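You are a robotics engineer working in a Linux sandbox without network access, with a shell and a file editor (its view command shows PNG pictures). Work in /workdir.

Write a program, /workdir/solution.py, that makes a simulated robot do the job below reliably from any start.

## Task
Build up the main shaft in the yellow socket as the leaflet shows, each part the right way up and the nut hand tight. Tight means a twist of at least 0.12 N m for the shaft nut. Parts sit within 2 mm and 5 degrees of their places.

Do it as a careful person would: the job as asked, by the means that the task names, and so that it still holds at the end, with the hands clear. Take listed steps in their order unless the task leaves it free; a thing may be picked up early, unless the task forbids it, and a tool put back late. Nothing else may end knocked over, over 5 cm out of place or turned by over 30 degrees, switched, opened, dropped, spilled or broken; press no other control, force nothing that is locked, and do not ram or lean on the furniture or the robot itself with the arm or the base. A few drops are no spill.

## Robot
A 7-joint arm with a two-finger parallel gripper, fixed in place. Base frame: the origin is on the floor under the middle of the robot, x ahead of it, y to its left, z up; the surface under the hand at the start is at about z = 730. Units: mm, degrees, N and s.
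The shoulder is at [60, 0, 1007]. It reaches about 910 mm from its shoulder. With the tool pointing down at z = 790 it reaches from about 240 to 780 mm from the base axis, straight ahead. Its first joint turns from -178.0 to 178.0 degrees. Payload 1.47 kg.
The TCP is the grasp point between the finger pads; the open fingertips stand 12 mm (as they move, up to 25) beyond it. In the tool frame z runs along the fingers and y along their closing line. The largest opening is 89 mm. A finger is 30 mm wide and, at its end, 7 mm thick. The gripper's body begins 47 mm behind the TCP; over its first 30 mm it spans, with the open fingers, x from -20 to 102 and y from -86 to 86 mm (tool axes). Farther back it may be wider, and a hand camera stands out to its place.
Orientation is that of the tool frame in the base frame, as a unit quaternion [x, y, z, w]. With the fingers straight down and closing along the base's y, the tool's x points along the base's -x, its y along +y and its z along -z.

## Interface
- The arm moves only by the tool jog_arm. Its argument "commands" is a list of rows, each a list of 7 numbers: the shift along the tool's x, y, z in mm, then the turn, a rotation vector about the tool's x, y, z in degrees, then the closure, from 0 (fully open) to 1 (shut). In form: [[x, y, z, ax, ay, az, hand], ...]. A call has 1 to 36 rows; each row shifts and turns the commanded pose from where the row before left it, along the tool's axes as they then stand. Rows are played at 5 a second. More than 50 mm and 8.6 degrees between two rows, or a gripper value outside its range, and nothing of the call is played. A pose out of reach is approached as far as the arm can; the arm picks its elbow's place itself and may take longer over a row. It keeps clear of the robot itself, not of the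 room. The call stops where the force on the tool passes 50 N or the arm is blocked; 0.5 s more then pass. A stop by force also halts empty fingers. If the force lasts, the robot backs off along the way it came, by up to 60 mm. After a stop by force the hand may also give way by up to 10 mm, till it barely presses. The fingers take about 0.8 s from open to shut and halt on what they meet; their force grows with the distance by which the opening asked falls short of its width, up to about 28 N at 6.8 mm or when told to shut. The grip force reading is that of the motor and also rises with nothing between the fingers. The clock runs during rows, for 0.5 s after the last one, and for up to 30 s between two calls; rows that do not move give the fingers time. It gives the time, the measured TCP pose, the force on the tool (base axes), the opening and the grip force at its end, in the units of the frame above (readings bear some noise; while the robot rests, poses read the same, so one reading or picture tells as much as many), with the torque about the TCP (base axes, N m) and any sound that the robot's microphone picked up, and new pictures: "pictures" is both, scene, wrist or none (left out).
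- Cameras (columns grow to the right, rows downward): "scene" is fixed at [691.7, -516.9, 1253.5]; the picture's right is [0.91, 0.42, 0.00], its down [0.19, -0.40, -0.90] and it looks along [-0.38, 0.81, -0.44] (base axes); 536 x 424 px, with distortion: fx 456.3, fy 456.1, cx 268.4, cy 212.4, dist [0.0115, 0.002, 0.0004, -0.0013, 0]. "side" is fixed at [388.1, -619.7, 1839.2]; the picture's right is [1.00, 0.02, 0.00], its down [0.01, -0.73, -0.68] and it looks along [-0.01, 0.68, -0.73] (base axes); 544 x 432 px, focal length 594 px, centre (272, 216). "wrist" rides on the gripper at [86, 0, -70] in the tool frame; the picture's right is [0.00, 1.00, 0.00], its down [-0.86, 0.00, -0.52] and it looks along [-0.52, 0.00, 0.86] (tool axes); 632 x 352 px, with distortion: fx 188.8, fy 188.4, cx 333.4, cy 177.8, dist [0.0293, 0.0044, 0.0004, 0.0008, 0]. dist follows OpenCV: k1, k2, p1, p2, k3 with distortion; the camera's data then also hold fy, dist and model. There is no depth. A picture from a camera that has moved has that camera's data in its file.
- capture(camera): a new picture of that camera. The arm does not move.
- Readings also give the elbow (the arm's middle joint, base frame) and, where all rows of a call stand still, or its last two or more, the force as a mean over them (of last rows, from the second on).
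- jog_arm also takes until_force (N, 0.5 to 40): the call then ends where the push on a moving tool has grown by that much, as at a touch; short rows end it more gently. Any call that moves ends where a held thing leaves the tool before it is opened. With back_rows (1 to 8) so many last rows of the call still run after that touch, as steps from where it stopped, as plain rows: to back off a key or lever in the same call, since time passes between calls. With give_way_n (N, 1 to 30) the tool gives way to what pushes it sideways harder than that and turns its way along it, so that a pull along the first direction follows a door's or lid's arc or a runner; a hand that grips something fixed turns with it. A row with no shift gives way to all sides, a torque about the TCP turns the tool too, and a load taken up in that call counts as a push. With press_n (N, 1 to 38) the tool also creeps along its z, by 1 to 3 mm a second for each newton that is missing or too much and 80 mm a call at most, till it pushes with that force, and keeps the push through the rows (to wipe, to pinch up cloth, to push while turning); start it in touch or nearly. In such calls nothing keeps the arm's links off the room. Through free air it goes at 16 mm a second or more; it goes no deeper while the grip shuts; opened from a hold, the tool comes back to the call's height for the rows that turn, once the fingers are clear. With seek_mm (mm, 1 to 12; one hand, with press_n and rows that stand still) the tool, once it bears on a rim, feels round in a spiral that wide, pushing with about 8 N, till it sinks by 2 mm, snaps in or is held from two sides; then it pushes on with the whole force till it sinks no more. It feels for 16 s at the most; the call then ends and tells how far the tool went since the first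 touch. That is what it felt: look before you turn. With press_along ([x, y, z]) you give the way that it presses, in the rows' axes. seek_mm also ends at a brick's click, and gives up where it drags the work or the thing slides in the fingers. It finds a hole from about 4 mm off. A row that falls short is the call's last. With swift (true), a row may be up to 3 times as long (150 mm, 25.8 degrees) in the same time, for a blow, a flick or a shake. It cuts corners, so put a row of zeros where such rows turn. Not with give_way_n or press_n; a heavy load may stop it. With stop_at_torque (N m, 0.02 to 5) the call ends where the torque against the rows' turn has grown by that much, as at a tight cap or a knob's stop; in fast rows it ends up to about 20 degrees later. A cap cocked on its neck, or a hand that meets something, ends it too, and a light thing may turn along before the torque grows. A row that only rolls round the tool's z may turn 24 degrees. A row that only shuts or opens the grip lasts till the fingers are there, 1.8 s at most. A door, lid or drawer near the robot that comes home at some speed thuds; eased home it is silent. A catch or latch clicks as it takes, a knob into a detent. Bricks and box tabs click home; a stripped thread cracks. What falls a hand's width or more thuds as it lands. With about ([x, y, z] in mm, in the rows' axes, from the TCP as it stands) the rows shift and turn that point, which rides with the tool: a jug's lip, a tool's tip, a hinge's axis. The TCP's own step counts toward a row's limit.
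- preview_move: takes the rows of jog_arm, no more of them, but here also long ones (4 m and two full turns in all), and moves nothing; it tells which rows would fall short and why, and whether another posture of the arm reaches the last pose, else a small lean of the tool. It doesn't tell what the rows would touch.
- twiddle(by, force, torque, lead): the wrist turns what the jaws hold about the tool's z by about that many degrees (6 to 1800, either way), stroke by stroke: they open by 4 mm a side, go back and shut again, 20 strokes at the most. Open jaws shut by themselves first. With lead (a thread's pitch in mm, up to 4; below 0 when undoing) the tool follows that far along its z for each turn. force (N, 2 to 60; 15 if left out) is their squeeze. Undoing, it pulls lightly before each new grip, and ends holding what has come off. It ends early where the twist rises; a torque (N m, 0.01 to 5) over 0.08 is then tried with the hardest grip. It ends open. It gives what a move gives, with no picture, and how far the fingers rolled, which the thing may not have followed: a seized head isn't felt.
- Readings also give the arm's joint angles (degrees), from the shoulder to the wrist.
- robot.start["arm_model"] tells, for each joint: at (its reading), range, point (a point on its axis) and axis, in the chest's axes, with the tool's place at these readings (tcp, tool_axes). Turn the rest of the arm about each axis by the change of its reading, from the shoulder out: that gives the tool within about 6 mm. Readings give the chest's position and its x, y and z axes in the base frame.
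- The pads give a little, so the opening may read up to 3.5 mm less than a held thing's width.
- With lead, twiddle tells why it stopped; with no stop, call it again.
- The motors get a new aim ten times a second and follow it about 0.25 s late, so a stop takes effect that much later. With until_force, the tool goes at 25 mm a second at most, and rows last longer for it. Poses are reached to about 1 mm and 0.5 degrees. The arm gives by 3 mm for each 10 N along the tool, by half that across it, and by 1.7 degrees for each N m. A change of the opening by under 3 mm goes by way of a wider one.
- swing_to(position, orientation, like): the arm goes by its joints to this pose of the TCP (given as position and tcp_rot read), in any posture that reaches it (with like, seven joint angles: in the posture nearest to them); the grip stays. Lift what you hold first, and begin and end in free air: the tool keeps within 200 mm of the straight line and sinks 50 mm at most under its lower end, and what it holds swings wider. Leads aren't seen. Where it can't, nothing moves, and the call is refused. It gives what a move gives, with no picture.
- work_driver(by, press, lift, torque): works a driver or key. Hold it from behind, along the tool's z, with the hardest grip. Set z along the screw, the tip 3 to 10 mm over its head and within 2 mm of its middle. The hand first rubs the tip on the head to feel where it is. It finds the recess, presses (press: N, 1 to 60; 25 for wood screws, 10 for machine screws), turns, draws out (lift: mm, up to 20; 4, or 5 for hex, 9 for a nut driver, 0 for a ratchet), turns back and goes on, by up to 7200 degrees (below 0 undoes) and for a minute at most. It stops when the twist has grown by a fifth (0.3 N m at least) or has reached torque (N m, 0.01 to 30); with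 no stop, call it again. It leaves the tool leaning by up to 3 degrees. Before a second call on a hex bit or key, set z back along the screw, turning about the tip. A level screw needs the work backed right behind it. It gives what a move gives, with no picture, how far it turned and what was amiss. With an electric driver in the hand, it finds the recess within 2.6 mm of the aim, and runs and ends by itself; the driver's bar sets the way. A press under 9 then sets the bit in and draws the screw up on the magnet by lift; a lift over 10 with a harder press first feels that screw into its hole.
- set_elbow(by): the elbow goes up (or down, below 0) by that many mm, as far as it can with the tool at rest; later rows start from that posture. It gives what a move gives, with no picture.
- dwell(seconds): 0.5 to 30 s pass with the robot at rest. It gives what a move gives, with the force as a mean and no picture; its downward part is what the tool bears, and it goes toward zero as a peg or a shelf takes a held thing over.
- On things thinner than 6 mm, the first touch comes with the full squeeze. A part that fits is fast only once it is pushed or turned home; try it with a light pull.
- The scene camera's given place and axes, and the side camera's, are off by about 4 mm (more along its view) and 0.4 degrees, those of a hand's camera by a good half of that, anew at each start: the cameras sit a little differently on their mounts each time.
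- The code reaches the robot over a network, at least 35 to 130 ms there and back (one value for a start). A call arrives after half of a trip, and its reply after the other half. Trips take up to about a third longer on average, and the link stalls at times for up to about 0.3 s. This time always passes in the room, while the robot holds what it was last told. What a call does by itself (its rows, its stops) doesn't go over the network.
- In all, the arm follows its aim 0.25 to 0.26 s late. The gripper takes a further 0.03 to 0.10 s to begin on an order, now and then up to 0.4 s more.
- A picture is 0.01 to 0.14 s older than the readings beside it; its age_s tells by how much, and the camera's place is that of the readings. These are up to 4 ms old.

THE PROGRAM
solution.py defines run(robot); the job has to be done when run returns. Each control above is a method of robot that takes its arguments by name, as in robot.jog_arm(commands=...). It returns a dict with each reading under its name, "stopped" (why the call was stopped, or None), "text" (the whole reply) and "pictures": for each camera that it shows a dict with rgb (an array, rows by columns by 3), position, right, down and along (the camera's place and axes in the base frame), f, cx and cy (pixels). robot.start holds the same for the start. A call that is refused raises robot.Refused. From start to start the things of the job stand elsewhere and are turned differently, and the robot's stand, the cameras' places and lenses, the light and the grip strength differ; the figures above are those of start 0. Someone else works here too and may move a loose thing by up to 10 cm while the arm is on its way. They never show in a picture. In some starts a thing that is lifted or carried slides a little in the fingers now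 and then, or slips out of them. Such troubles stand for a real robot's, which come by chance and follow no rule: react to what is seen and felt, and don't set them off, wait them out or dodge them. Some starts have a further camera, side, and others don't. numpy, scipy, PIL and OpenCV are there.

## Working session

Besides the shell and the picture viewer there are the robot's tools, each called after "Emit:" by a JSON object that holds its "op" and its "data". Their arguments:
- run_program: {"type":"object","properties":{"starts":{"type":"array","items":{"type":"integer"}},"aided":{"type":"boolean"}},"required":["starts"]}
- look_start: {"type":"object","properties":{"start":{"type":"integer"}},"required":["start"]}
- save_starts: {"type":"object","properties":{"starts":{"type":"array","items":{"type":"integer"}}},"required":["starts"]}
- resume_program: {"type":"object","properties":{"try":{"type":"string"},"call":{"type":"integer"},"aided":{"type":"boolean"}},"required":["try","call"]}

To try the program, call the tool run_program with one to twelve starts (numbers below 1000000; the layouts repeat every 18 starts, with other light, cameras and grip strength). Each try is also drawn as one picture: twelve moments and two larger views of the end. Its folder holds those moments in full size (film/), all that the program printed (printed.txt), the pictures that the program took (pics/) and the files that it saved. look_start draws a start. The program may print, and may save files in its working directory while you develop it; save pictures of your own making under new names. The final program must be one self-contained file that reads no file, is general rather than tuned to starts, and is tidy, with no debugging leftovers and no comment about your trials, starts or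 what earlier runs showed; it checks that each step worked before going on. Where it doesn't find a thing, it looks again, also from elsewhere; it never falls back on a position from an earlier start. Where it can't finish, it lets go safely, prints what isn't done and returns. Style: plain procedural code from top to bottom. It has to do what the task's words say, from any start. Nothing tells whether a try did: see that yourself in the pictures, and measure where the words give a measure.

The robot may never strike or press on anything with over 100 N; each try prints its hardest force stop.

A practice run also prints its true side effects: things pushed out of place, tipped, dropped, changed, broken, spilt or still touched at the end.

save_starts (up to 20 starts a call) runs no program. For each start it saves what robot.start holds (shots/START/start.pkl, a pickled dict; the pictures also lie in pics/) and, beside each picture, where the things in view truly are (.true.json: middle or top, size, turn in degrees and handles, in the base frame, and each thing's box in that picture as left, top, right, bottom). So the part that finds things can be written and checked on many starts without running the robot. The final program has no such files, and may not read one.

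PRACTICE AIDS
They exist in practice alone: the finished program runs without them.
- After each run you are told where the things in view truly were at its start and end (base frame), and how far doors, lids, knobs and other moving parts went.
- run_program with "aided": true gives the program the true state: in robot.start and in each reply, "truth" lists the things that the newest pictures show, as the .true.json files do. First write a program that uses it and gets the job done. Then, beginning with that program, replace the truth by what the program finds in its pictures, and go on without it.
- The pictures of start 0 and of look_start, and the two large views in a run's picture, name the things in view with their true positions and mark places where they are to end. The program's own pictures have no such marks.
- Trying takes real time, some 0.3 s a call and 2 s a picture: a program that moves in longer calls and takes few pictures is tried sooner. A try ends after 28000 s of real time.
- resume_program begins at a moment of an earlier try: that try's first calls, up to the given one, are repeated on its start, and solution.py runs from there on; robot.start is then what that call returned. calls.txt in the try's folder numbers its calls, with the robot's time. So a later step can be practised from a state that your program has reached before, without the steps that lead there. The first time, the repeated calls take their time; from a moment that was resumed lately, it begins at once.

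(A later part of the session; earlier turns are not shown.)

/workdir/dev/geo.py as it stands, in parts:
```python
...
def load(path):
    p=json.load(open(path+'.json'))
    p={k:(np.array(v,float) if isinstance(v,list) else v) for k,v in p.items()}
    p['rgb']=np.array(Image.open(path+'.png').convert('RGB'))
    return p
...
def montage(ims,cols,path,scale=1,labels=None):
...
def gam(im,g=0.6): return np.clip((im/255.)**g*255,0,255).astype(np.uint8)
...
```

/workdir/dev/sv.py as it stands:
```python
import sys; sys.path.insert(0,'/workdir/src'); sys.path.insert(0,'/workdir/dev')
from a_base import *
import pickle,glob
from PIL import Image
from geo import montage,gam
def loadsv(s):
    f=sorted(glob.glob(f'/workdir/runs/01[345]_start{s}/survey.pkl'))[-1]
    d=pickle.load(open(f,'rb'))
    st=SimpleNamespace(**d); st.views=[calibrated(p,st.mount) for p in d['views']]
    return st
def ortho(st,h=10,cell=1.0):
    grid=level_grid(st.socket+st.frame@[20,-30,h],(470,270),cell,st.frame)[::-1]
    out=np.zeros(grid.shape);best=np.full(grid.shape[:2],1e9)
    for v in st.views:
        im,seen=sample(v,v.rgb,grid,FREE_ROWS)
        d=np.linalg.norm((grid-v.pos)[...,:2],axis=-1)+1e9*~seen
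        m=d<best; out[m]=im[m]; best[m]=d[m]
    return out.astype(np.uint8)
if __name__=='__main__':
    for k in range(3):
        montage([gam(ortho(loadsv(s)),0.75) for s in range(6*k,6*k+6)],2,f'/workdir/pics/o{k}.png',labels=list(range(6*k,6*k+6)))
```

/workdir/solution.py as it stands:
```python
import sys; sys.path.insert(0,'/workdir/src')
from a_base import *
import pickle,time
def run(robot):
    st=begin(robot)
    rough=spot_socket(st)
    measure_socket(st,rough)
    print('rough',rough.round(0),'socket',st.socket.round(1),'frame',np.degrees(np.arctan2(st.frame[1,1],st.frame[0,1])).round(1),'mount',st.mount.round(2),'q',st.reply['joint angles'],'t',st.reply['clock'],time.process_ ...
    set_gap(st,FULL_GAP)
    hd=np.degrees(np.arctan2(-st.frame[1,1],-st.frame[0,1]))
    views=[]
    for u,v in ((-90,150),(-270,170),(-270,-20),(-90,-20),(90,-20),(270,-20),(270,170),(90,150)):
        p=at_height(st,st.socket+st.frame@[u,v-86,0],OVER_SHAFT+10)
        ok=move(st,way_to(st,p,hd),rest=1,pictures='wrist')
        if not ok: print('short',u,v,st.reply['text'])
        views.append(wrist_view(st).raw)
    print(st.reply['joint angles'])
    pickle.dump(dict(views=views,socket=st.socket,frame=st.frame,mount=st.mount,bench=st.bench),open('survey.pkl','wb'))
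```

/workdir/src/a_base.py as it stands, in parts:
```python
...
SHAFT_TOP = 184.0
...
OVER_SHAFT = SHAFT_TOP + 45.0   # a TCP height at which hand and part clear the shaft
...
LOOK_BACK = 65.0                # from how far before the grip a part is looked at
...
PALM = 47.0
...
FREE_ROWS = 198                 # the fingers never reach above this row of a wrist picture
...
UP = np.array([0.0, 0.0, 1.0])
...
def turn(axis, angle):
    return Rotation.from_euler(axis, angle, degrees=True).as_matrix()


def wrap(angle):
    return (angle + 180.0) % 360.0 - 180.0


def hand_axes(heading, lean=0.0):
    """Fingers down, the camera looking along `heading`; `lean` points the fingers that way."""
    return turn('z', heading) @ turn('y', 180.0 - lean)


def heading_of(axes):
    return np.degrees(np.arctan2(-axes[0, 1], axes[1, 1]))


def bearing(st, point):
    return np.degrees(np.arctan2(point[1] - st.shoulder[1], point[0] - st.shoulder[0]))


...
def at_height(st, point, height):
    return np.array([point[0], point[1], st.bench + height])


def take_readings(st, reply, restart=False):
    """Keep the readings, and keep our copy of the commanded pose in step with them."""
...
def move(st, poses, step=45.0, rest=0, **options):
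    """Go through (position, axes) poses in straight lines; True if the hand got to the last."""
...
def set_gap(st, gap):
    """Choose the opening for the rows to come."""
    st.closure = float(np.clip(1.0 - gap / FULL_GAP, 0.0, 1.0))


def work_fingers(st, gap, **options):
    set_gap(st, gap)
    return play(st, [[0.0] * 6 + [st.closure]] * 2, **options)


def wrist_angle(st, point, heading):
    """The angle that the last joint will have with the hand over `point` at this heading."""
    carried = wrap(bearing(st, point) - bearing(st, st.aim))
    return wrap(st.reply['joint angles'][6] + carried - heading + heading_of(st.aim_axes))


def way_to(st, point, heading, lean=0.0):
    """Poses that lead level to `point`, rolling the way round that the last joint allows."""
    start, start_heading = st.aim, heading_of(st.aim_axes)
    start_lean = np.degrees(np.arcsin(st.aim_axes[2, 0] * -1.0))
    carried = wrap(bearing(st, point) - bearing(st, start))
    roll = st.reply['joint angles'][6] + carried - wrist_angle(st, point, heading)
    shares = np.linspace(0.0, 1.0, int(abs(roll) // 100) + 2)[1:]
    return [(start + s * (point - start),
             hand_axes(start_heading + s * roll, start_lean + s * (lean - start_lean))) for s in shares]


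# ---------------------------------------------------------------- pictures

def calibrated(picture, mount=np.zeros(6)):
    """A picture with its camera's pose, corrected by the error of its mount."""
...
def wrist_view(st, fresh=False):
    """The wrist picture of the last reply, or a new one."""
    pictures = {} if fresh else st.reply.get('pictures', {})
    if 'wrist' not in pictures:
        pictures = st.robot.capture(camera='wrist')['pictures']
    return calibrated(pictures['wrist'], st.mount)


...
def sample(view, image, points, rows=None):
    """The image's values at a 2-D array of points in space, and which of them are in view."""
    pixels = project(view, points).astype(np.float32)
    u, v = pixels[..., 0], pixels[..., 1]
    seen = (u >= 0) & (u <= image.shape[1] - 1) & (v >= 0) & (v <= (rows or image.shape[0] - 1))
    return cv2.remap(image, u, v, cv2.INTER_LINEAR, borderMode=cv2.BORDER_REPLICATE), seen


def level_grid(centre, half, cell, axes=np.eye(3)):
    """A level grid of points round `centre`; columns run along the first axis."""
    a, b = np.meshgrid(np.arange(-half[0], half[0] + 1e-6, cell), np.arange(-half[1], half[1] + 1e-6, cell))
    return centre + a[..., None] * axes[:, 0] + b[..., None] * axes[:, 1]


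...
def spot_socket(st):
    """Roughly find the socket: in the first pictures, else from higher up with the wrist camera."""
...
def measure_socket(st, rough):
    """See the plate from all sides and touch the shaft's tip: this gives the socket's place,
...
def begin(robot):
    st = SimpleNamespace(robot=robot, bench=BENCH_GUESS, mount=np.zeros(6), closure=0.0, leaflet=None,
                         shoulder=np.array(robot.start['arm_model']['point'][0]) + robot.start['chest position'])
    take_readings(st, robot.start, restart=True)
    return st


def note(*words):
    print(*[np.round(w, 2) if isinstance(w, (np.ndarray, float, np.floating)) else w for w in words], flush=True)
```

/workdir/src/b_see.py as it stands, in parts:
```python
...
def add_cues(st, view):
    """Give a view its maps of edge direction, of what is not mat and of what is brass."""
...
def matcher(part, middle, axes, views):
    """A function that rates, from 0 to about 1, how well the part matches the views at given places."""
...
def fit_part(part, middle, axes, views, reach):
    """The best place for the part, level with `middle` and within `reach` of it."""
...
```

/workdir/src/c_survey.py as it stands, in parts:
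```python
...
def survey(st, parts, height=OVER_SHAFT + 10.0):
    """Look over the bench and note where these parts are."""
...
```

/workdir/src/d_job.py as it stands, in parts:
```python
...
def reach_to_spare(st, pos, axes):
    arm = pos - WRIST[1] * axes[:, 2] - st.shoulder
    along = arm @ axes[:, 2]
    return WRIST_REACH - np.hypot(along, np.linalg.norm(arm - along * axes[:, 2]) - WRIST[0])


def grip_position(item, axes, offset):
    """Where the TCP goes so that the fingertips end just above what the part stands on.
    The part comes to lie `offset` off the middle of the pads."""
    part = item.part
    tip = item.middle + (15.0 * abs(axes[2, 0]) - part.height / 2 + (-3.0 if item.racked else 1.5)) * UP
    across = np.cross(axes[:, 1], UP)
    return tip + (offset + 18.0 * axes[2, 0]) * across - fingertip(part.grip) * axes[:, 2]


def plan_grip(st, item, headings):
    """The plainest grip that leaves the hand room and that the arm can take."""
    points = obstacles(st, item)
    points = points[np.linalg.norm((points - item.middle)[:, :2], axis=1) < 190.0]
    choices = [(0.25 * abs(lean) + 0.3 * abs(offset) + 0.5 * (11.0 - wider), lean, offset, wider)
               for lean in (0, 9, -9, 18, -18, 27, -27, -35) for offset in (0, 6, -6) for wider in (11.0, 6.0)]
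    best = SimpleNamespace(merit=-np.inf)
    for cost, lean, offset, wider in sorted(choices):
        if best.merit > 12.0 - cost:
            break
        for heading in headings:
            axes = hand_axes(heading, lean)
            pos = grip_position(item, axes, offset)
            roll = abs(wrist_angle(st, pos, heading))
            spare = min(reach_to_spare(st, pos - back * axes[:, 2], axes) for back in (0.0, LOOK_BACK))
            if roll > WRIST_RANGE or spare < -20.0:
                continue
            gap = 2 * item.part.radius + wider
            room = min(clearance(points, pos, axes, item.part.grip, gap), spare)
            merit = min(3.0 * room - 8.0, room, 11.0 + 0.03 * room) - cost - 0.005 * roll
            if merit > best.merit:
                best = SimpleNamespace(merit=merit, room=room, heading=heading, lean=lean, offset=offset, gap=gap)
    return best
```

```bash
cd /workdir && python3 - <<'EOF'
p='/workdir/src/d_job.py';s=open(p).read()
s=s.replace("(offset + 18.0 * axes[2, 0])","(offset - 18.0 * axes[2, 0])")
s=s.replace("min(reach_to_spare(st, pos - back * axes[:, 2], axes) for back in (0.0, LOOK_BACK))","min(reach_to_spare(st, pos, axes), reach_to_spare(st, backed_off(st, pos, axes), axes))")
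s=s.replace("def grip_position(","""def backed_off(st, pos, axes):
    \"\"\"The place back along the tool's z from which the hand may travel.\"\"\"
    return pos + axes[:, 2] * (st.bench + OVER_SHAFT - pos[2]) / axes[2, 2]


def grip_position(""")
open(p,'w').write(s)
p='/workdir/src/a_base.py';s=open(p).read()
a=s.index("def way_to");b=s.index("# ---------------------------------------------------------------- pictures")
s=s[:a]+'''def way_to(st, point, heading, lean=0.0, start=None):
    """Poses that lead straight to `point`, rolling the way round that the last joint allows."""
    start = st.aim if start is None else start
    start_heading, start_lean = heading_of(st.aim_axes), lean_of(st.aim_axes)
    carried = wrap(bearing(st, point) - bearing(st, st.aim))
    roll = st.reply['joint angles'][6] + carried - wrist_angle(st, point, heading)
    shares = np.linspace(0.0, 1.0, int(abs(roll) // 60) + 2)[1:]
    return [(start + s * (point - start),
             hand_axes(start_heading + s * roll, start_lean + s * (lean - start_lean))) for s in shares]


'''+s[b:]
s=s.replace("def bearing(","""def lean_of(axes):
    return np.degrees(np.arctan2(-axes[2, 0], -axes[2, 2]))


def bearing(""")
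s=s.replace("leaflet=None,\n","leaflet=None,\n                         items=[], done=0,\n")
open(p,'w').write(s)
EOF
cat > src/e_run.py <<'EOF'
from d_job import *
# ---------------------------------------------------------------- taking a part

def travel(st, point, heading, lean=0.0):
    """Poses that back the hand off and take it to `point`, keeping in front of the leaflet."""
    def in_front(p):
        return p - st.frame[:, 1] * max((p - st.socket) @ st.frame[:, 1] - 100.0, 0.0)

    poses, start = [], st.aim
    if start[2] < st.bench + OVER_SHAFT - 15.0:
        start = backed_off(st, start, st.aim_axes)
        poses.append((start, st.aim_axes))
    if (in_front(start) != start).any():
        poses.append((in_front(start), st.aim_axes))
    poses += way_to(st, in_front(point), heading, lean, in_front(start))
    if (in_front(point) != point).any():
        poses.append((point, poses[-1][1]))
    return poses


def nut_headings(view, item):
    """The headings at which the pads meet two flats of the nut."""
    top = item.middle + item.part.height / 2 * UP
    grid = level_grid(top, (16, 16), 0.5)
    logs = np.log(sample(view, view.rgb, grid)[0] + 15.0)
    slope = cv2.Sobel(logs, -1, 1, 0) + 1j * cv2.Sobel(logs, -1, 0, 1)
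    band = abs(np.linalg.norm(grid - top, axis=-1) - 12.5) < 2.0
    normal = np.degrees(np.angle((slope[band] ** 6 / (abs(slope[band]) ** 5 + 1e-9)).sum())) / 6.0
    return normal + 90.0 + np.arange(0.0, 360.0, 60.0)


def look_closely(st, item):
    """Match the part again in the picture at hand; True if it is still there."""
    view = add_cues(st, wrist_view(st))
    fit = fit_part(item.part, item.middle, item.axes, [view], 9.0)
    note('  look', item.part.name, (fit.middle - item.middle)[:2], fit.score, 'at', fit.middle)
    if fit.score < 0.6 * item.score:
        return False
    item.middle = fit.middle
    if item.part is NUT:
        item.headings = nut_headings(view, item)
    return True


def pick(st, item):
    """Grip the part where it stands; gives its place in the hand, or None."""
    part = item.part
    for attempt in range(2):
        plan = plan_grip(st, item, getattr(item, 'headings', np.arange(0.0, 360.0, 10.0)))
        note('  plan', vars(plan))
        axes = hand_axes(plan.heading, plan.lean)
        pos = grip_position(item, axes, plan.offset)
        set_gap(st, plan.gap)
        poses = travel(st, backed_off(st, pos, axes), plan.heading, plan.lean)
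        if not move(st, poses + [(pos - (LOOK_BACK + 20.0) * axes[:, 2], axes)], rest=1, pictures='wrist'):
            note('  approach', st.reply['text'])
        if not look_closely(st, item):
            return None
        if part is not NUT or abs(wrap(item.headings - plan.heading)).min() < 6.0:
            break
    pos = grip_position(item, axes, plan.offset)
    move(st, [(pos - 36.0 * axes[:, 2], axes)], step=25.0)
    if not move(st, [(pos, axes)], step=5.0, rest=1, until_force=5.0):
        note('  descent', st.pos - pos, st.reply['text'])
        if st.pos[2] - pos[2] > 2.5:
            return None
    middle = (item.middle - st.pos) @ st.axes
    work_fingers(st, 0.0, pictures='wrist')
    note('  grip', part.name, st.gap, 'err', (st.pos - pos) @ axes, 'mid', middle, 'F', st.reply['wrist_force'], 'q', st.reply['joint angles'])
    if abs(st.gap - part.grip) > 2.5:
        work_fingers(st, plan.gap)
        return None
    middle = (item.middle - st.pos) @ st.axes * [1, 0, 1]
    held = SimpleNamespace(part=part, middle=middle, axes=st.axes.T, gap=st.gap)
    note('  inhand0', *in_hand(st, held))
    return held


def in_hand(st, held):
    """How the part has moved between the pads: along the tool's x and z, and about its y."""
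    view = add_cues(st, wrist_view(st))
    middle = st.pos + st.axes @ held.middle

    def rate(tilt):
        return matcher(held.part, middle, st.axes @ turn('y', tilt) @ held.axes, [view])

    slides = level_grid(np.zeros(3), (9, 9), 1.0, np.eye(3)[:, [0, 2]]).reshape(-1, 3)
    scores = np.array([rate(tilt)(middle + slides @ st.axes.T) for tilt in range(-30, 31, 5)])
    tilt, slide = np.unravel_index(scores.argmax(), scores.shape)
    first = np.array([slides[slide, 0], slides[slide, 2], (tilt * 5.0 - 30.0) / 3.0])
    fit = minimize(lambda x: -rate(3.0 * x[2])(middle + st.axes @ [x[0], 0.0, x[1]])[0], first, method='Nelder-Mead',
                   options={'initial_simplex': first + np.r_[np.zeros((1, 3)), 0.6 * np.eye(3)], 'xatol': 0.05, 'fatol': 0.01})
    return fit.x * [1, 1, 3], -fit.fun, rate(0.0)(middle)[0]


# ---------------------------------------------------------------- putting it on the shaft

def over_shaft(st, held, axes, bottom):
    """Where the TCP is when the held part is round the shaft with its underside at this height."""
    return st.socket + (bottom + held.part.height / 2) * UP - axes @ held.middle


def carry(st, held):
    """Bring the part over the shaft; False if it has left the fingers."""
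    heading, lean = heading_of(st.aim_axes), lean_of(st.aim_axes)
    roll = wrist_angle(st, st.socket, heading)
    limit = 40.0 if held.part is NUT else 130.0
    heading += roll - np.clip(roll, -limit, limit)
    axes = st.axes @ held.axes
    axes = hand_axes(heading, lean)
    hover = over_shaft(st, held, axes, SHAFT_TOP + 14.0)
    for attempt in range(4):
        there = move(st, travel(st, at_height(st, hover, OVER_SHAFT), heading, lean) + [(hover, axes)], rest=2, pictures='wrist')
        if not there:
            note('  carry', st.pos, st.gap, st.reply['text'])
        if abs(st.gap - held.gap) > 6.0:
            return False
        if there:
            return True
    return False


def thread_on(st, held):
    """Lower the part down the shaft as far as the hand can go; True if it got there."""
    part, axes = held.part, st.aim_axes
    deepest = SHAFT_TOP - part.height / 2 - (held.middle[2] + PALM - 4.5) / -axes[2, 2]
    goal = max(SEATS[st.done], deepest)
    move(st, [(over_shaft(st, held, axes, SHAFT_TOP + 5.0), axes)], rest=1)
    e0 = (st.pos + st.axes @ held.middle - st.socket)
    move(st, [(over_shaft(st, held, axes, max(SEATS[st.done] - 3.0, deepest)), axes)], step=4.0, until_force=4.0)
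    bottom = (st.pos + st.axes @ held.middle - st.socket)[2] - part.height / 2
    note('  lower', part.name, 'bottom', bottom, 'goal', goal, 'e0', e0[:2], 'e', (st.pos + st.axes @ held.middle - st.socket)[:2], 'F', st.reply['wrist_force'], st.gap, st.reply['stopped'])
    return bottom < (SHAFT_TOP - 3.0 if part is NUT else goal + 4.0)


def run_down_nut(st):
    for attempt in range(6):
        reply = st.robot.twiddle(by=1000, force=20, torque=0.25, lead=2.0)
        take_readings(st, reply, restart=True)
        note('  twiddle', st.pos - st.socket, reply['text'])
        if 'torque asked' in reply['text']:
            break
    set_gap(st, st.gap)


def run(robot):
    st = begin(robot)
    measure_socket(st, spot_socket(st))
    note('socket', st.socket, st.mount, st.frame[:, 1])
    survey(st, ORDER)
    keep(st, 'survey')
    for part in ORDER:
        note('PART', st.done + 2, part.name, 'clock', st.reply['clock'])
        for attempt in range(4):
            item = next((item for item in st.items if item.part is part), None)
            held = pick(st, item) if item else None
            if held and carry(st, held):
                note('  inhand1', *in_hand(st, held), st.gap)
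                on = thread_on(st, held)
                if part is NUT and on:
                    run_down_nut(st)
                else:
                    work_fingers(st, 2 * part.radius + 14.0, pictures='wrist')
                move(st, [(at_height(st, st.aim, OVER_SHAFT), st.aim_axes)], rest=1, pictures='wrist')
                st.items = [other for other in st.items if other is not item]
                if on:
                    st.done += 1
                    break
                return
            set_gap(st, st.gap + 8.0 if st.gap > 10 else 60.0)
            move(st, [(backed_off(st, st.aim, st.aim_axes), st.aim_axes)], pictures='both')
            survey(st, ORDER[st.done:])
            keep(st, f'survey_{st.done}_{attempt}')
        else:
            print('not done:', part.name)
            return
    note('DONE', st.reply['clock'])
EOF
cat >> src/a_base.py <<'EOF'


def keep(st, name):
    import pickle
    pickle.dump(dict(views=[v.raw for v in st.views], socket=st.socket, frame=st.frame, mount=st.mount, bench=st.bench,
                     items=[(i.part.name, i.middle) for i in st.items]), open(name + '.pkl', 'wb'))
EOF
sed -i 's/^    axes = st.axes @ held.axes$//' src/e_run.py
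cat > build.py <<'EOF'
import re,sys,ast
final='final' in sys.argv
import glob
src=''
for f in sorted(glob.glob('/workdir/src/[a-z]_*.py')):
    t=open(f).read()
    t=re.sub(r'^from [a-z]_\w+ import \*\n','',t,flags=re.M)
    src+=t.rstrip('\n')+'\n\n\n'
src=src.rstrip('\n')+'\n'
if final:
    tree=ast.parse(src); drop=set()
    for n in ast.walk(tree):
        if isinstance(n,ast.FunctionDef) and n.name in('note','keep'): drop|=set(range(n.lineno,n.end_lineno+1))
        if isinstance(n,ast.Expr) and isinstance(n.value,ast.Call) and getattr(n.value.func,'id','') in('note','keep'): drop|=set(range(n.lineno,n.end_lineno+1))
    src=''.join(l for k,l in enumerate(src.splitlines(True),1) if k not in drop)
    src=re.sub(r'\n{4,}','\n\n\n',src)
ast.parse(src)
open('/workdir/solution.py','w').write(src)
print(len(src.splitlines()),'lines')
EOF
python3 build.py && cd dev && (python3 t12.py 2 4 7 8 9 > /tmp/a.txt & python3 t12.py 10 11 13 14 16 17 > /tmp/b.txt; wait; cat /tmp/a.txt /tmp/b.txt | cut -d'|' -f1)
```

```text
864 lines
2 9s 
     ring, teeth up [-297.   75.] R702 room 7.7 hd -65 lean -9 off 0 gap+11  
     needle bearing [-274.  137.] R751 room 12.5 hd -65 lean -9 off 0 gap+11  
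     taper bearing [65. 86.] R656 room 8.3 hd -15 lean -9 off 0 gap+6  
     nut [ 16. -84.] R483 room 12.1 hd 115 lean 9 off 0 gap+11  
4 5s 
     needle bearing [-329.  192.] R741 room 22.6 hd -75 lean -9 off 0 gap+11  
     collar [408.  60.] R774 room 24.5 hd -135 lean -18 off 0 gap+11  
     small gear [312.  95.] R742 room 21.1 hd -125 lean -9 off 0 gap+11  
     nut [ -6. -67.] R461 room 8.2 hd 105 lean 27 off -6 gap+11  
7 3s 
     hub [19. 80.] R547 room 8.8 hd 115 lean -9 off 6 gap+11  
8 7s 
     ring, teeth down [-211.   75.] R708 room 7.7 hd -65 lean -9 off 0 gap+11  
     hub [-338.  148.] R833 room 16.9 hd -55 lean -35 off 0 gap+11  
     ring, teeth up [-297.   75.] R748 room 7.8 hd -45 lean -9 off 0 gap+11  
     collar [-70. -23.] R565 room 10.4 hd 5 lean 27 off -6 gap+11  
9 3s 
     needle bearing [-378.  138.] R773 room 26.1 hd -65 lean -18 off 0 gap+11  
     large dog gear [-281.  198.] R795 room 8.1 hd -115 lean -27 off 6 gap+11  
10 5s 
     needle bearing [-60.  67.] R478 room 8.4 hd -60 lean 0 off 6 gap+6  
11 6s 
     hub [-53.  75.] R593 room 6.2 hd -55 lean 0 off 6 gap+11  
     needle bearing [-262.  168.] R701 room 25.3 hd 45 lean 9 off 0 gap+11  
13 10s 
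     small gear [-32.  75.] R546 room 4.4 hd 65 lean 0 off 6 gap+11  
     taper bearing [57. 82.] R548 room 5.0 hd -135 lean 0 off 6 gap+6  
14 9s 
     needle bearing [76. 70.] R536 room 9.8 hd 5 lean -35 off 0 gap+11  
     taper bearing [-19.  80.] R548 room 4.1 hd 55 lean 0 off 6 gap+11  
16 4s 
     large dog gear [-39.  81.] R483 room 10.3 hd 110 lean -18 off 0 gap+11  
     large gear [ -5. -85.] R327 room 15.4 hd 100 lean 9 off 0 gap+11  
17 7s 
     ring, teeth up [-296.   74.] R702 room 7.7 hd -65 lean -9 off 0 gap+11  
     large gear [66. 76.] R647 room 6.1 hd 175 lean 27 off -6 gap+11  
     small gear [286. 144.] R769 room 21.5 hd -95 lean -18 off 0 gap+11  
```

Emit:
{"op": "run_program", "data": {"starts": [0,3,6,12]}}

```text
start 0: the program ran to its end; ended at 247 s after 93 calls; force stops 0; side effects: none; picture: runs/016_start0/film.png
truly, at the start (base frame, mm): 
truly, at the end (base frame, mm): 
]
moment: [0.04, 0.28, -0.02]
finger_gap: 0.0
gripper_force: 22.1
joint angles: [73.6, 18.9, -10.5, 94.2, 3.2, 67.1, -7.6]
elbow: [110.3, 135.7, 1270.8]
joints allow a turn about the tool's z of: [190.0, -170.0]
chest position: [0.3, 0.1, 1007.1]
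chest axes: [[1.0, -0.0003, -0.0003], [0.0003, 1.0, 0.0], [0.0003, 0.0, 1.0]]
stopped in row 7: the held thing left the tool; the commanded pose is now the measured one
survey [('sleeve', [-259.0, -94.0], 1.15), ('small dog gear', [106.0, -162.0], 1.02), ('large gear', [-51.0, -178.0], 0.99), ('hub', [107.0, 9.0], 1.2), ('taper bearing', [-126.0, 8.0], 0.86), ('small gear', [361.0, -54.0], 1.04), ('needle bearing', [-279.0, 157.0], 1.08), ('collar', [40.0, -100.0], 1.12), ('nut', [215.0, -6.0], 1.07), ('ring, teeth up', [-296.0, 74.0], 1.19), ('steel washer', [125.0, 74.0], 0.53), ('ring, teeth down', [-211.0, 74.0], 0.41)]
  plan {'merit': np.float64(7.924584808569937), 'room': np.float64(8.000000000000036), 'heading': np.float64(250.0), 'lean': 0, 'offset': 0, 'gap': np.float64(60.0)}
  look ring, teeth down [ 0.65 -0.85] 0.47 at [297.92 523.34 745.34]
  grip ring, teeth down 40.6 err [0.89 0.5  0.18] mid [-0.83  1.56 15.47] F [3.7, -0.2, 0.4] q [96.7, 42.9, -36.1, 100.9, 32.6, 47.2, -24.6]
survey [('sleeve', [-260.0, -94.0], 1.14), ('small dog gear', [106.0, -162.0], 1.03), ('large gear', [-51.0, -179.0], 1.03), ('hub', [107.0, 9.0], 1.21), ('taper bearing', [-126.0, 7.0], 0.88), ('small gear', [361.0, -54.0], 1.03), ('needle bearing', [-279.0, 157.0], 1.07), ('collar', [40.0, -100.0], 1.12), ('nut', [215.0, -6.0], 1.07), ('ring, teeth up', [-296.0, 74.0], 1.18), ('steel washer', [125.0, 74.0], 0.51)]
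survey [('sleeve', [-260.0, -93.0], 1.15), ('small dog gear', [106.0, -162.0], 1.03), ('large gear', [-51.0, -179.0], 1.02), ('hub', [106.0, 10.0], 1.22), ('taper bearing', [-126.0, 7.0], 0.83), ('small gear', [361.0, -54.0], 1.03), ('collar', [40.0, -100.0], 1.12), ('nut', [215.0, -6.0], 1.07), ('needle bearing', [-278.0, 158.0], 0.88), ('steel washer', [125.0, 74.0], 0.51)]
survey [('sleeve', [-259.0, -93.0], 1.15), ('small dog gear', [106.0, -162.0], 1.03), ('large gear', [-52.0, -179.0], 1.02), ('hub', [106.0, 9.0], 1.22), ('taper bearing', [-126.0, 8.0], 0.84), ('small gear', [361.0, -54.0], 1.03), ('collar', [40.0, -100.0], 1.12), ('nut', [215.0, -6.0], 1.07), ('needle bearing', [-278.0, 158.0], 0.89), ('steel washer', [125.0, 73.0], 0.49), ('ring, teeth up', [-212.0, 73.0], 0.4)]
not done: ring, teeth down

start 3: the program ran to its end; ended at 263 s after 110 calls; force stops 0; side effects: none; picture: runs/016_start3/film.png
truly, at the start (base frame, mm): 
truly, at the end (base frame, mm): bronze thrust washer middle [359.0, 359.0, 782.0], turned -49.0 degrees; needle bearing middle [359.0, 359.0, 833.0], turned -168.0 degrees; large dog gear middle [359.0, 359.0, 795.0], turned -2.0 degrees; brass synchro ring middle [359.0, 359.0, 803.0], turned -48.0 degrees; synchro hub middle [359.0, 359.0, 814.0], turned 43.0 degrees; shift sleeve middle [359.0, 359.0, 814.0], turned -12.0 degrees; brass synchro ring middle [359.0, 359.0, 825.0], turned -48.0 degrees; needle bearing middle [359.0, 359.0, 796.0], turned -129.0 degrees; small dog gear middle [359.0, 359.0, 833.0], turned -12.0 degrees; black distance collar middle [359.0, 359.0, 849.0], turned 27.0 degrees; large plain gear middle [456.0, 173.0, 736.0], turned -130.0 degrees; small plain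 gear middle [258.0, 331.0, 736.0], turned 41.0 degrees; small taper bearing middle [521.0, 36.0, 737.0], turned -78.0 degrees; steel washer middle [501.0, 324.0, 746.0], turned -45.0 degrees; shaft nut middle [529.0, 207.0, 736.0], turned -37.0 degrees; main shaft middle [359.0, 359.0, 826.0], turned -45.0 degrees
h up clock 183.2
  plan {'merit': np.float64(7.985257552292101), 'room': np.float64(8.000000000000036), 'heading': np.float64(260.0), 'lean': 0, 'offset': 0, 'gap': np.float64(60.0)}
  look ring, teeth up [ 0.2 -2.8] 1.14 at [203.71 619.48 745.54]
  grip ring, teeth up 48.6 err [ 0.42 -0.08 -0.52] mid [-0.37  0.2  16.56] F [0.6, 0.6, 0.2] q [92.1, 48.5, -20.3, 83.2, 19.5, 51.7, -14.1]
  inhand0 [-4.01  1.93 -5.79] 0.96 0.65
  inhand1 [-1.39 -1.41 -0.4 ] 0.97 0.61 48.6
  lower ring, teeth up bottom 120.6 goal 121.14 e0 [-0.01 -0.54] e [-0.21 -0.14] F [0.1, 0.2, -0.3] 48.6 None
PART 9 needle bearing clock 203.4
  plan {'merit': np.float64(13.704800426223267), 'room': np.float64(93.86222819347897), 'heading': np.float64(230.0), 'lean': 0, 'offset': 0, 'gap': np.float64(37.6)}
  look needle bearing [-1.3 -1.5] 0.97 at [175.19 370.32 742.04]
  grip needle bearing 26.9 err [ 0.52  0.49 -0.63] mid [-0.49 -0.33 14.86] F [0.5, 0.1, 0.3] q [91.1, 10.8, -17.4, 145.8, 7.9, 24.4, 16.9]
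  inhand0 [-5.2   4.16  0.55] 0.83 0.6
  inhand1 [-9.71  7.24 -2.85] 0.72 0.44 26.9
  lower needle bearing bottom 114.7 goal 114.54 e0 [-0.32  0.08] e [-0.34 -1.16] F [-0.5, -0.4, -0.4] 26.9 None
PART 10 small dog gear clock 222.8
  plan {'merit': np.float64(13.298466785527776), 'room': np.float64(90.25364303501647), 'heading': np.float64(130.0), 'lean': 0, 'offset': 0, 'gap': np.float64(62.0)}
  look small dog gear [-0.3   0.85] 1.15 at [360.77 189.39 742.04]
  grip small dog gear 50.3 err [-0.38  0.43 -1.38] mid [ 0.28 -0.37 13.36] F [0.1, -0.2, -0.3] q [65.7, 7.1, -31.6, 152.5, 9.6, 21.9, 75.4]
  inhand0 [-1.06  0.9   4.71] 0.76 0.53
  inhand1 [-7.54  5.98 -0.34] 0.68 0.29 50.3
  lower small dog gear bottom 117.4 goal 116.04 e0 [-0.06 -0.27] e [-0.16  0.03] F [-0.8, 1.0, -1.1] 50.3 None
PART 11 collar clock 243.9
  plan {'merit': np.float64(12.032740080360721), 'room': np.float64(38.53380825558376), 'heading': np.float64(200.0), 'lean': 0, 'offset': 0, 'gap': np.float64(42.0)}
  look collar [-0.85 -0.5 ] 1.13 at [310.16 247.57 735.04]
  grip collar 31.8 err [ 0.08  0.21 -1.04] mid [-0.12 -0.22 22.06] F [1.2, -0.2, 0.7] q [80.4, 6.2, -34.0, 153.4, 9.5, 21.6, 17.6]
  inhand0 [-2.87  2.14 -4.75] 0.81 0.7
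  inhand1 [-2.35  1.34 -5.22] 0.8 0.64 31.8
  lower collar bottom 147.0 goal 115.0 e0 [ 0.51 -0.52] e [0.07 0.07] F [-1.2, 0.2, 1.3] 31.8 stopped in row 13: the force on the tool changed by as much as was asked; the commanded pose now lies on the row's line, as far along as the tool got

start 6: the program ran to its end; ended at 504 s after 157 calls; force stops 0; side effects: none; picture: runs/016_start6/film.png
truly, at the start (base frame, mm): 
truly, at the end (base frame, mm): bronze thrust washer middle [458.0, -50.0, 782.0], turned -92.0 degrees; needle bearing middle [458.0, -50.0, 833.0], turned -161.0 degrees; large dog gear middle [457.0, -50.0, 795.0], turned -171.0 degrees; brass synchro ring middle [458.0, -50.0, 803.0], turned -92.0 degrees; synchro hub middle [458.0, -50.0, 814.0], turned 18.0 degrees; shift sleeve middle [458.0, -50.0, 814.0], turned 75.0 degrees; brass synchro ring middle [458.0, -50.0, 825.0], turned -91.0 degrees; needle bearing middle [458.0, -50.0, 796.0], turned 106.0 degrees; small dog gear middle [459.0, -50.0, 833.0], turned -124.0 degrees; black distance collar middle [458.0, -50.0, 849.0], turned 82.0 degrees; large plain gear middle [458.0, -50.0, 860.0], turned -166.0 degrees; small plain gear middle [458.0, -50.0, 872.0], turned 84.0 degrees; small taper bearing middle [458.0, -50.0, 886.0], turned -8.0 degrees; steel washer middle [458.0, -50.0, 895.0], turned -92.0 degrees; shaft nut middle [458.0, -50.0, 905.0], turned 90.0 degrees; main shaft middle [458.0, -50.0, 826.0], turned -92.0 degrees
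 [ 3.55 -1.99  0.21] 0.63 0.42
  inhand1 [-6.76  9.58 -9.23] 0.69 0.48 27.9
  lower steel washer bottom 166.2 goal 163.0 e0 [-0.94  0.4 ] e [-0.45  0.31] F [1.2, -0.1, -0.2] 27.9 stopped in row 8: the force on the tool changed by as much as was asked; the commanded pose now lies on the row's line, as far along as the tool got
PART 16 nut clock 333.2
  plan {'merit': np.float64(12.035948854513189), 'room': np.float64(46.05054310881209), 'heading': np.float64(80.0), 'lean': 0, 'offset': 0, 'gap': np.float64(36.2)}
  look nut [0.5 1. ] 1.18 at [ 571.71 -328.11  736.49]
  grip nut 24.0 err [0.14 0.29 0.35] mid [-0.21 -0.21 19.61] F [0.3, -0.8, 0.5] q [-17.8, 43.5, -18.0, 92.7, 16.8, 46.5, 57.1]
  inhand0 [-2.86  2.28 -3.26] 0.86 0.82
  inhand1 [-5.63  4.47  2.52] 0.75 0.66 24.0
  lower nut bottom 177.6 goal 166.0 e0 [-0.2   0.15] e [0.38 0.31] F [0.8, 0.7, 1.4] 24.0 stopped in row 5: the force on the tool changed by as much as was asked; the commanded pose now lies on the row's line, as far along as the tool got
  twiddle [  1.14  -0.34 199.06] clock: 409.0
position: [458.5, -50.3, 929.3]
tcp_rot: [-0.196, 0.981, 0.005, 0.004]
wrist_force: [-0.6, -0.5, -0.2]
mean force: [-0.07, 0.03, 0.19]
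moment: [0.0, 0.01, -0.04]
finger_gap: 37.2
gripper_force: 0.1
joint angles: [-14.0, -10.6, 6.2, 134.9, 2.3, 55.5, 148.2]
elbow: [59.1, 5.9, 1306.8]
chest position: [0.0, 0.1, 1007.3]
chest axes: [[1.0, 0.0, 0.0], [0.0, 1.0, 0.0], [0.0, 0.0, 1.0]]
fingers rolled: 1000.0
strokes: 7
  twiddle [ -0.56  -0.64 195.16] clock: 469.4
position: [456.8, -50.6, 925.4]
tcp_rot: [-0.106, 0.994, 0.006, 0.005]
wrist_force: [-0.4, 0.6, 0.2]
mean force: [0.01, -0.18, -0.05]
moment: [0.03, 0.01, -0.02]
finger_gap: 37.2
gripper_force: 0.1
joint angles: [-17.0, -10.7, 9.1, 135.6, 2.9, 54.7, 158.0]
elbow: [59.5, 9.5, 1305.1]
chest position: [0.0, 0.1, 1007.3]
chest axes: [[1.0, 0.0, 0.0], [0.0, 1.0, 0.0], [0.0, 0.0, 1.0]]
fingers rolled: 910.0
strokes: 6
  twiddle [-2.6000e-01 -1.4000e-01  1.9486e+02] clock: 502.7
position: [457.1, -50.1, 925.1]
tcp_rot: [1.0, -0.017, 0.001, -0.003]
wrist_force: [-0.1, 0.3, -0.1]
mean force: [-0.28, -0.09, -0.05]
moment: [0.01, -0.03, 0.01]
finger_gap: 37.9
gripper_force: 0.2
joint angles: [-2.7, -10.3, -4.5, 135.3, -0.5, 55.0, -5.0]
elbow: [59.6, -2.5, 1303.4]
chest position: [0.0, 0.1, 1007.3]
chest axes: [[1.0, 0.0, 0.0], [0.0, 1.0, 0.0], [0.0, 0.0, 1.0]]
fingers rolled: 234.0
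strokes: 4
stopped: the twist at the wrist rose to the torque asked for
DONE 503.7

start 12: the program ran to its end; ended at 507 s after 157 calls; force stops 0; side effects: none; picture: runs/016_start12/film.png
truly, at the start (base frame, mm): 
truly, at the end (base frame, mm): bronze thrust washer middle [458.0, -100.0, 782.0], turned -93.0 degrees; needle bearing middle [458.0, -100.0, 833.0], turned -148.0 degrees; large dog gear middle [458.0, -100.0, 795.0], turned -170.0 degrees; brass synchro ring middle [457.0, -100.0, 803.0], turned -91.0 degrees; synchro hub middle [458.0, -100.0, 814.0], turned -123.0 degrees; shift sleeve middle [458.0, -100.0, 814.0], turned -135.0 degrees; brass synchro ring middle [458.0, -100.0, 825.0], turned -90.0 degrees; needle bearing middle [458.0, -100.0, 796.0], turned -13.0 degrees; small dog gear middle [458.0, -100.0, 833.0], turned -108.0 degrees; black distance collar middle [458.0, -100.0, 849.0], turned 53.0 degrees; large plain gear middle [458.0, -100.0, 860.0], turned 53.0 degrees; small plain gear middle [458.0, -100.0, 872.0], turned -103.0 degrees; small taper bearing middle [458.0, -100.0, 886.0], turned 131.0 degrees; steel washer middle [458.0, -100.0, 895.0], turned -93.0 degrees; shaft nut middle [458.0, -100.0, 905.0], turned -31.0 degrees; main shaft middle [458.0, -100.0, 826.0], turned -92.0 degrees
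1 0.5
  inhand1 [-16.04  17.28 -21.92] 0.68 0.55 27.9
  lower steel washer bottom 166.0 goal 163.0 e0 [-0.39  0.14] e [ 0.61 -0.06] F [-0.3, -0.2, 0.7] 27.9 stopped in row 8: the force on the tool changed by as much as was asked; the commanded pose now lies on the row's line, as far along as the tool got
PART 16 nut clock 337.9
  plan {'merit': np.float64(12.304653661160005), 'room': np.float64(48.111383256481304), 'heading': np.float64(180.0), 'lean': 0, 'offset': 0, 'gap': np.float64(36.2)}
  look nut [ 0.65 -0.35] 1.08 at [ 462.   -243.82  736.19]
  grip nut 23.8 err [ 0.2  -0.32  0.05] mid [-0.12  0.32 20.11] F [0.1, 0.4, -0.7] q [-5.5, 23.7, -24.9, 127.9, 18.5, 31.9, -44.6]
  inhand0 [-0.57 -0.75  2.26] 0.93 0.82
  inhand1 [-3.7   1.76  1.9 ] 0.92 0.7 23.8
  lower nut bottom 177.5 goal 166.0 e0 [-0.58 -0.31] e [-0.14  0.39] F [1.3, 0.6, -0.2] 23.8 stopped in row 5: the force on the tool changed by as much as was asked; the commanded pose now lies on the row's line, as far along as the tool got
  twiddle [-1.0000e-01  1.3000e-01  1.9946e+02] clock: 412.5
position: [458.1, -100.5, 929.4]
tcp_rot: [-0.644, 0.765, 0.001, -0.006]
wrist_force: [-0.4, 0.0, -0.1]
mean force: [0.21, 0.03, -0.01]
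moment: [0.01, -0.01, -0.01]
finger_gap: 37.2
gripper_force: 0.1
joint angles: [-11.1, -8.4, -2.7, 132.5, -1.1, 56.4, 86.7]
elbow: [66.2, -3.0, 1303.4]
chest position: [0.0, 0.2, 1007.0]
chest axes: [[1.0, 0.0, 0.0], [0.0, 1.0, 0.0], [0.0, 0.0, 1.0]]
fingers rolled: 1000.0
strokes: 7
  twiddle [  0.     0.53 194.66] clock: 473.7
position: [458.2, -100.1, 924.6]
tcp_rot: [-0.085, 0.996, -0.003, -0.002]
wrist_force: [-0.1, -0.7, 0.0]
mean force: [-0.07, 0.14, -0.14]
moment: [-0.02, 0.01, -0.01]
finger_gap: 37.2
gripper_force: 0.0
joint angles: [-17.1, -8.3, 3.1, 133.3, 0.1, 55.1, 156.1]
elbow: [66.7, -0.7, 1303.0]
chest position: [0.0, 0.2, 1007.0]
chest axes: [[1.0, 0.0, 0.0], [0.0, 1.0, 0.0], [0.0, 0.0, 1.0]]
fingers rolled: 970.0
strokes: 6
  twiddle [ -0.2    0.83 193.86] clock: 506.0
position: [458.0, -99.8, 923.8]
tcp_rot: [0.999, -0.034, -0.005, 0.001]
wrist_force: [-0.3, -0.6, -0.5]
mean force: [-0.04, -0.01, -0.08]
moment: [0.02, 0.0, -0.01]
finger_gap: 36.8
gripper_force: 0.0
joint angles: [-6.4, -8.0, -7.4, 132.9, -1.5, 55.6, -8.9]
elbow: [68.1, -9.1, 1303.8]
chest position: [0.0, 0.2, 1007.0]
chest axes: [[1.0, 0.0, 0.0], [0.0, 1.0, 0.0], [0.0, 0.0, 1.0]]
fingers rolled: 184.0
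strokes: 4
stopped: the twist at the wrist rose to the torque asked for
DONE 507.0
```

View /workdir/runs/016_start0/film.png

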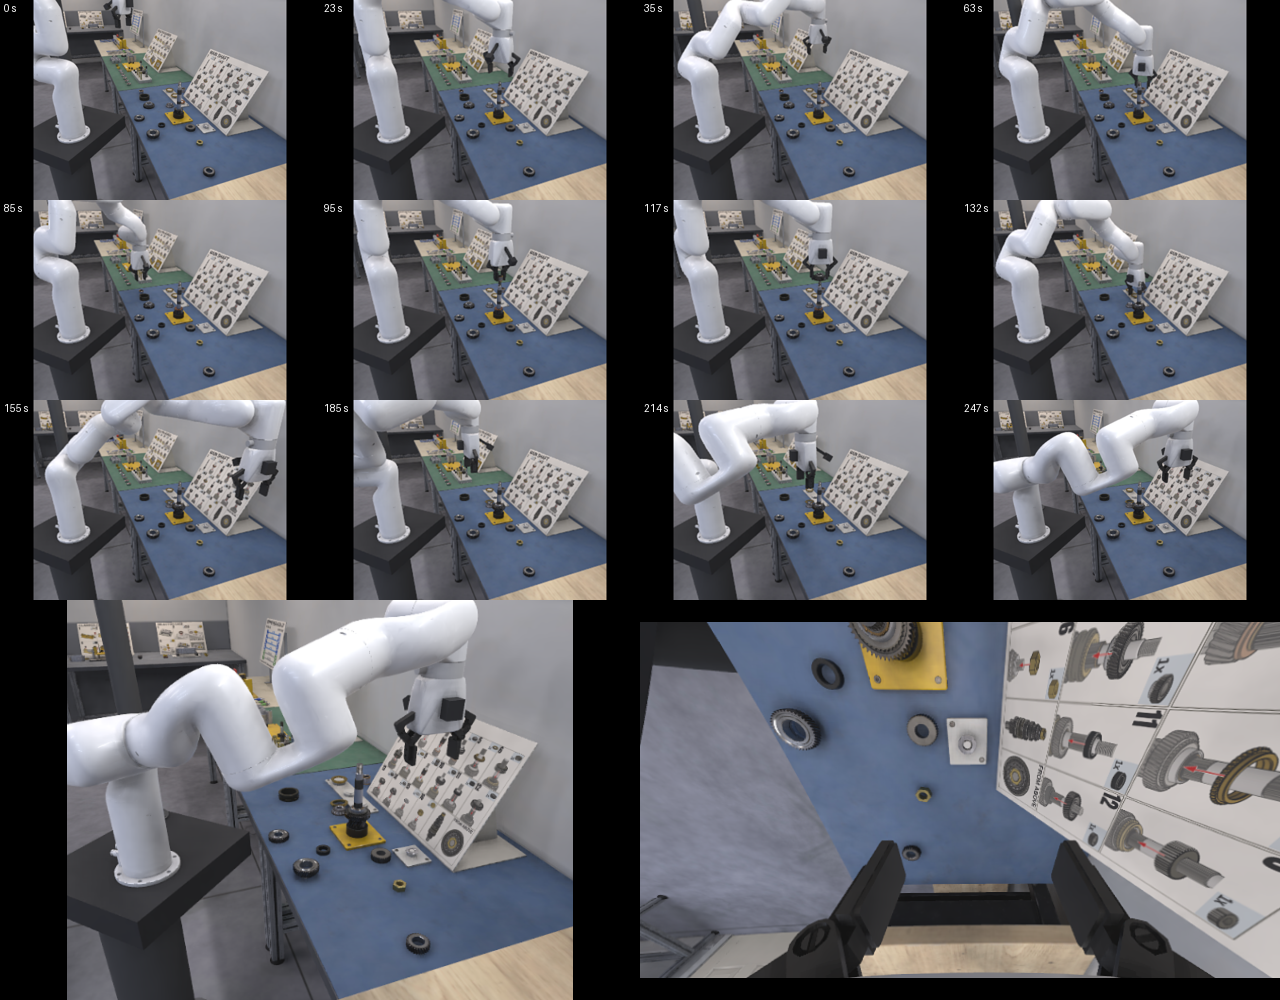

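```bash
cd /workdir && grep -v '^[a-z_ ]*: ' runs/016_start0/printed.txt | cut -c1-220 | head -50; ls runs/016_start6 runs/016_start6/film; grep -n "left the tool" -B16 runs/016_start0/printed.txt | grep -E "carry|position|sound|heard" 
```

```text
socket [394.16 322.93 729.84] [-1.5  -1.89  2.85 -0.1   0.4   0.18] [0.71 0.71 0.  ]
survey [('sleeve', [-259.0, -94.0], 1.15), ('large dog gear', [-159.0, -99.0], 0.91), ('small dog gear', [106.0, -162.0], 1.03), ('large gear', [-52.0, -179.0], 1.03), ('hub', [107.0, 9.0], 1.2), ('taper bearing', [-127.
PART 2 bronze washer clock 49.5
  plan {'merit': np.float64(11.18543016604613), 'room': np.float64(13.999999999999936), 'heading': np.float64(280.0), 'lean': 0, 'offset': 0, 'gap': np.float64(49.0)}
  look bronze washer [ 1.5 -0.5] 1.22 at [358.97 464.2  746.34]
  grip bronze washer 37.5 err [ 1.49  0.2  -0.68] mid [-1.38 -0.24 20.16] F [0.3, -0.8, -0.4] q [67.4, 32.4, -10.9, 108.5, 8.9, 39.9, -48.3]
  inhand0 [-9.1   8.55 -6.59] 1.06 0.94
  inhand1 [-5.38  6.34 -5.08] 0.99 0.92 37.5
  lower bronze washer bottom 120.9 goal 119.74 e0 [0.84 0.87] e [-0.06  0.47] F [1.2, -0.3, -0.4] 37.5 None
PART 3 needle bearing clock 79.4
  plan {'merit': np.float64(12.607671606662977), 'room': np.float64(74.58592412472463), 'heading': np.float64(140.0), 'lean': 0, 'offset': 0, 'gap': np.float64(37.6)}
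  look needle bearing [-0.15  0.65] 1.07 at [ 95.36 493.12 741.84]
  grip needle bearing 26.9 err [-0.97  0.18 -1.53] mid [ 1.04 -0.08 15.76] F [0.5, 0.3, 0.5] q [81.2, 24.6, 4.7, 123.1, -3.6, 32.3, 128.6]
  inhand0 [-3.07  2.53 -0.61] 0.76 0.69
  inhand1 [-3.19  2.18  0.79] 0.75 0.62 26.9
  lower needle bearing bottom 112.9 goal 113.64 e0 [-0.7  -0.53] e [0.1  0.07] F [0.9, 1.6, 0.2] 26.9 None
PART 4 large dog gear clock 102.3
  plan {'merit': np.float64(13.736959858745472), 'room': np.float64(100.0), 'heading': np.float64(300.0), 'lean': 0, 'offset': 0, 'gap': np.float64(68.0)}
  look large dog gear [0. 1.] 0.81 at [211.49 366.53 741.84]
  grip large dog gear 56.8 err [0.49 1.1  0.34] mid [-0.61 -1.5  10.46] F [-0.2, -0.8, 0.2] q [70.6, 12.3, -2.9, 144.1, 1.8, 23.6, -53.9]
  inhand0 [-9.11  6.45  0.01] 0.64 0.44
  inhand1 [-8.54  5.99  0.14] 0.65 0.46 56.8
  lower large dog gear bottom 119.4 goal 118.84 e0 [-0.53 -0.06] e [0.77 1.54] F [0.4, 0.0, -1.9] 56.8 None
PART 5 ring, teeth down clock 125.2
  plan {'merit': np.float64(7.977933761874102), 'room': np.float64(8.000000000000036), 'heading': np.float64(250.0), 'lean': 0, 'offset': 0, 'gap': np.float64(60.0)}
  look ring, teeth down [ 1.2  -1.35] 1.13 at [298.27 523.04 745.34]
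  grip ring, teeth down 48.4 err [ 0.05 -0.63  0.18] mid [-0.34  0.44 15.96] F [-0.1, 0.8, -0.3] q [75.2, 36.5, -10.8, 102.5, 9.6, 42.1, -10.7]
  inhand0 [ 1.31 -3.1  -2.98] 1.01 0.85
  carry [303.6 510.5 959.7] 0.0 clock: 135.8
joints allow a turn about the tool's z of: [190.0, -170.0]
stopped in row 7: the held thing left the tool; the commanded pose is now the measured one
survey [('sleeve', [-259.0, -94.0], 1.15), ('small dog gear', [106.0, -162.0], 1.02), ('large gear', [-51.0, -178.0], 0.99), ('hub', [107.0, 9.0], 1.2), ('taper bearing', [-126.0, 8.0], 0.86), ('small gear', [361.0, -54.
  plan {'merit': np.float64(7.924584808569937), 'room': np.float64(8.000000000000036), 'heading': np.float64(250.0), 'lean': 0, 'offset': 0, 'gap': np.float64(60.0)}
  look ring, teeth down [ 0.65 -0.85] 0.47 at [297.92 523.34 745.34]
  grip ring, teeth down 40.6 err [0.89 0.5  0.18] mid [-0.83  1.56 15.47] F [3.7, -0.2, 0.4] q [96.7, 42.9, -36.1, 100.9, 32.6, 47.2, -24.6]
survey [('sleeve', [-260.0, -94.0], 1.14), ('small dog gear', [106.0, -162.0], 1.03), ('large gear', [-51.0, -179.0], 1.03), ('hub', [107.0, 9.0], 1.21), ('taper bearing', [-126.0, 7.0], 0.88), ('small gear', [361.0, -54
survey [('sleeve', [-260.0, -93.0], 1.15), ('small dog gear', [106.0, -162.0], 1.03), ('large gear', [-51.0, -179.0], 1.02), ('hub', [106.0, 10.0], 1.22), ('taper bearing', [-126.0, 7.0], 0.83), ('small gear', [361.0, -5
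survey [('sleeve', [-259.0, -93.0], 1.15), ('small dog gear', [106.0, -162.0], 1.03), ('large gear', [-52.0, -179.0], 1.02), ('hub', [106.0, 9.0], 1.22), ('taper bearing', [-126.0, 8.0], 0.84), ('small gear', [361.0, -54
runs/016_start6:
calls.txt
film
film.png
pics
printed.txt
solution.py
survey.pkl

runs/016_start6/film:
00_0s.png
01_27s.png
02_46s.png
03_78s.png
04_97s.png
05_125s.png
06_150s.png
07_191s.png
08_228s.png
09_283s.png
10_333s.png
11_504s.png
29-  carry [303.6 510.5 959.7] 0.0 clock: 135.8
30-position: [303.6, 510.5, 959.7]
39-chest position: [0.3, 0.1, 1007.1]
```

```bash
cd /workdir/dev && cat >> sv.py <<'EOF'
def loadpk(f):
    d=pickle.load(open(f,'rb'))
    st=SimpleNamespace(**d); st.views=[calibrated(p,st.mount) for p in d['views']]
    return st
def loadpic(f,mount):
    import json
    p=json.load(open(f[:-4]+'.json')); p['rgb']=np.array(Image.open(f).convert('RGB'))
    return calibrated(p,mount)
EOF
cat > om.py <<'EOF'
from sv import *
ims=[]
for f in sys.argv[1:]:
    st=loadpk(f)
    grid=level_grid(st.socket+st.frame@[20,55,8],(470,290),1.0,st.frame)[::-1]
    out=np.zeros(grid.shape);best=np.full(grid.shape[:2],1e9)
    for v in st.views:
        im,seen=sample(v,v.rgb,grid,FREE_ROWS)
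        d=np.linalg.norm((grid-v.pos)[...,:2],axis=-1)+1e9*~seen
        m=d<best; out[m]=im[m]; best[m]=d[m]
    ims.append(gam(out,0.75))
montage(ims,min(2,len(ims)),'/workdir/pics/a.png',labels=[f[-34:] for f in sys.argv[1:]])
EOF
python3 om.py ../runs/016_start0/survey_3_0.pkl ../runs/016_start0/survey_3_2.pkl
cat > t14.py <<'EOF'
from sv import *
ims=[]
for r in ('016_start6','016_start12'):
    st=loadpk(f'../runs/{r}/survey.pkl')
    fs=sorted(glob.glob(f'../runs/{r}/pics/*wrist.png'))
    for f in (fs[-7],fs[-6],fs[-5],fs[-1]):
        v=loadpic(f,st.mount)
        d=st.socket-v.pos;d[2]=0;d/=np.linalg.norm(d);e=np.cross(d,UP)
        g=level_grid(st.socket+160*UP,(40,40),0.2,np.c_[e,-UP])
        ims.append(gam(sample(v,v.rgb,g)[0].clip(0,255),0.7))
montage(ims,4,'../pics/b.png')
EOF
python3 t14.py
```

```text
(no output)
```

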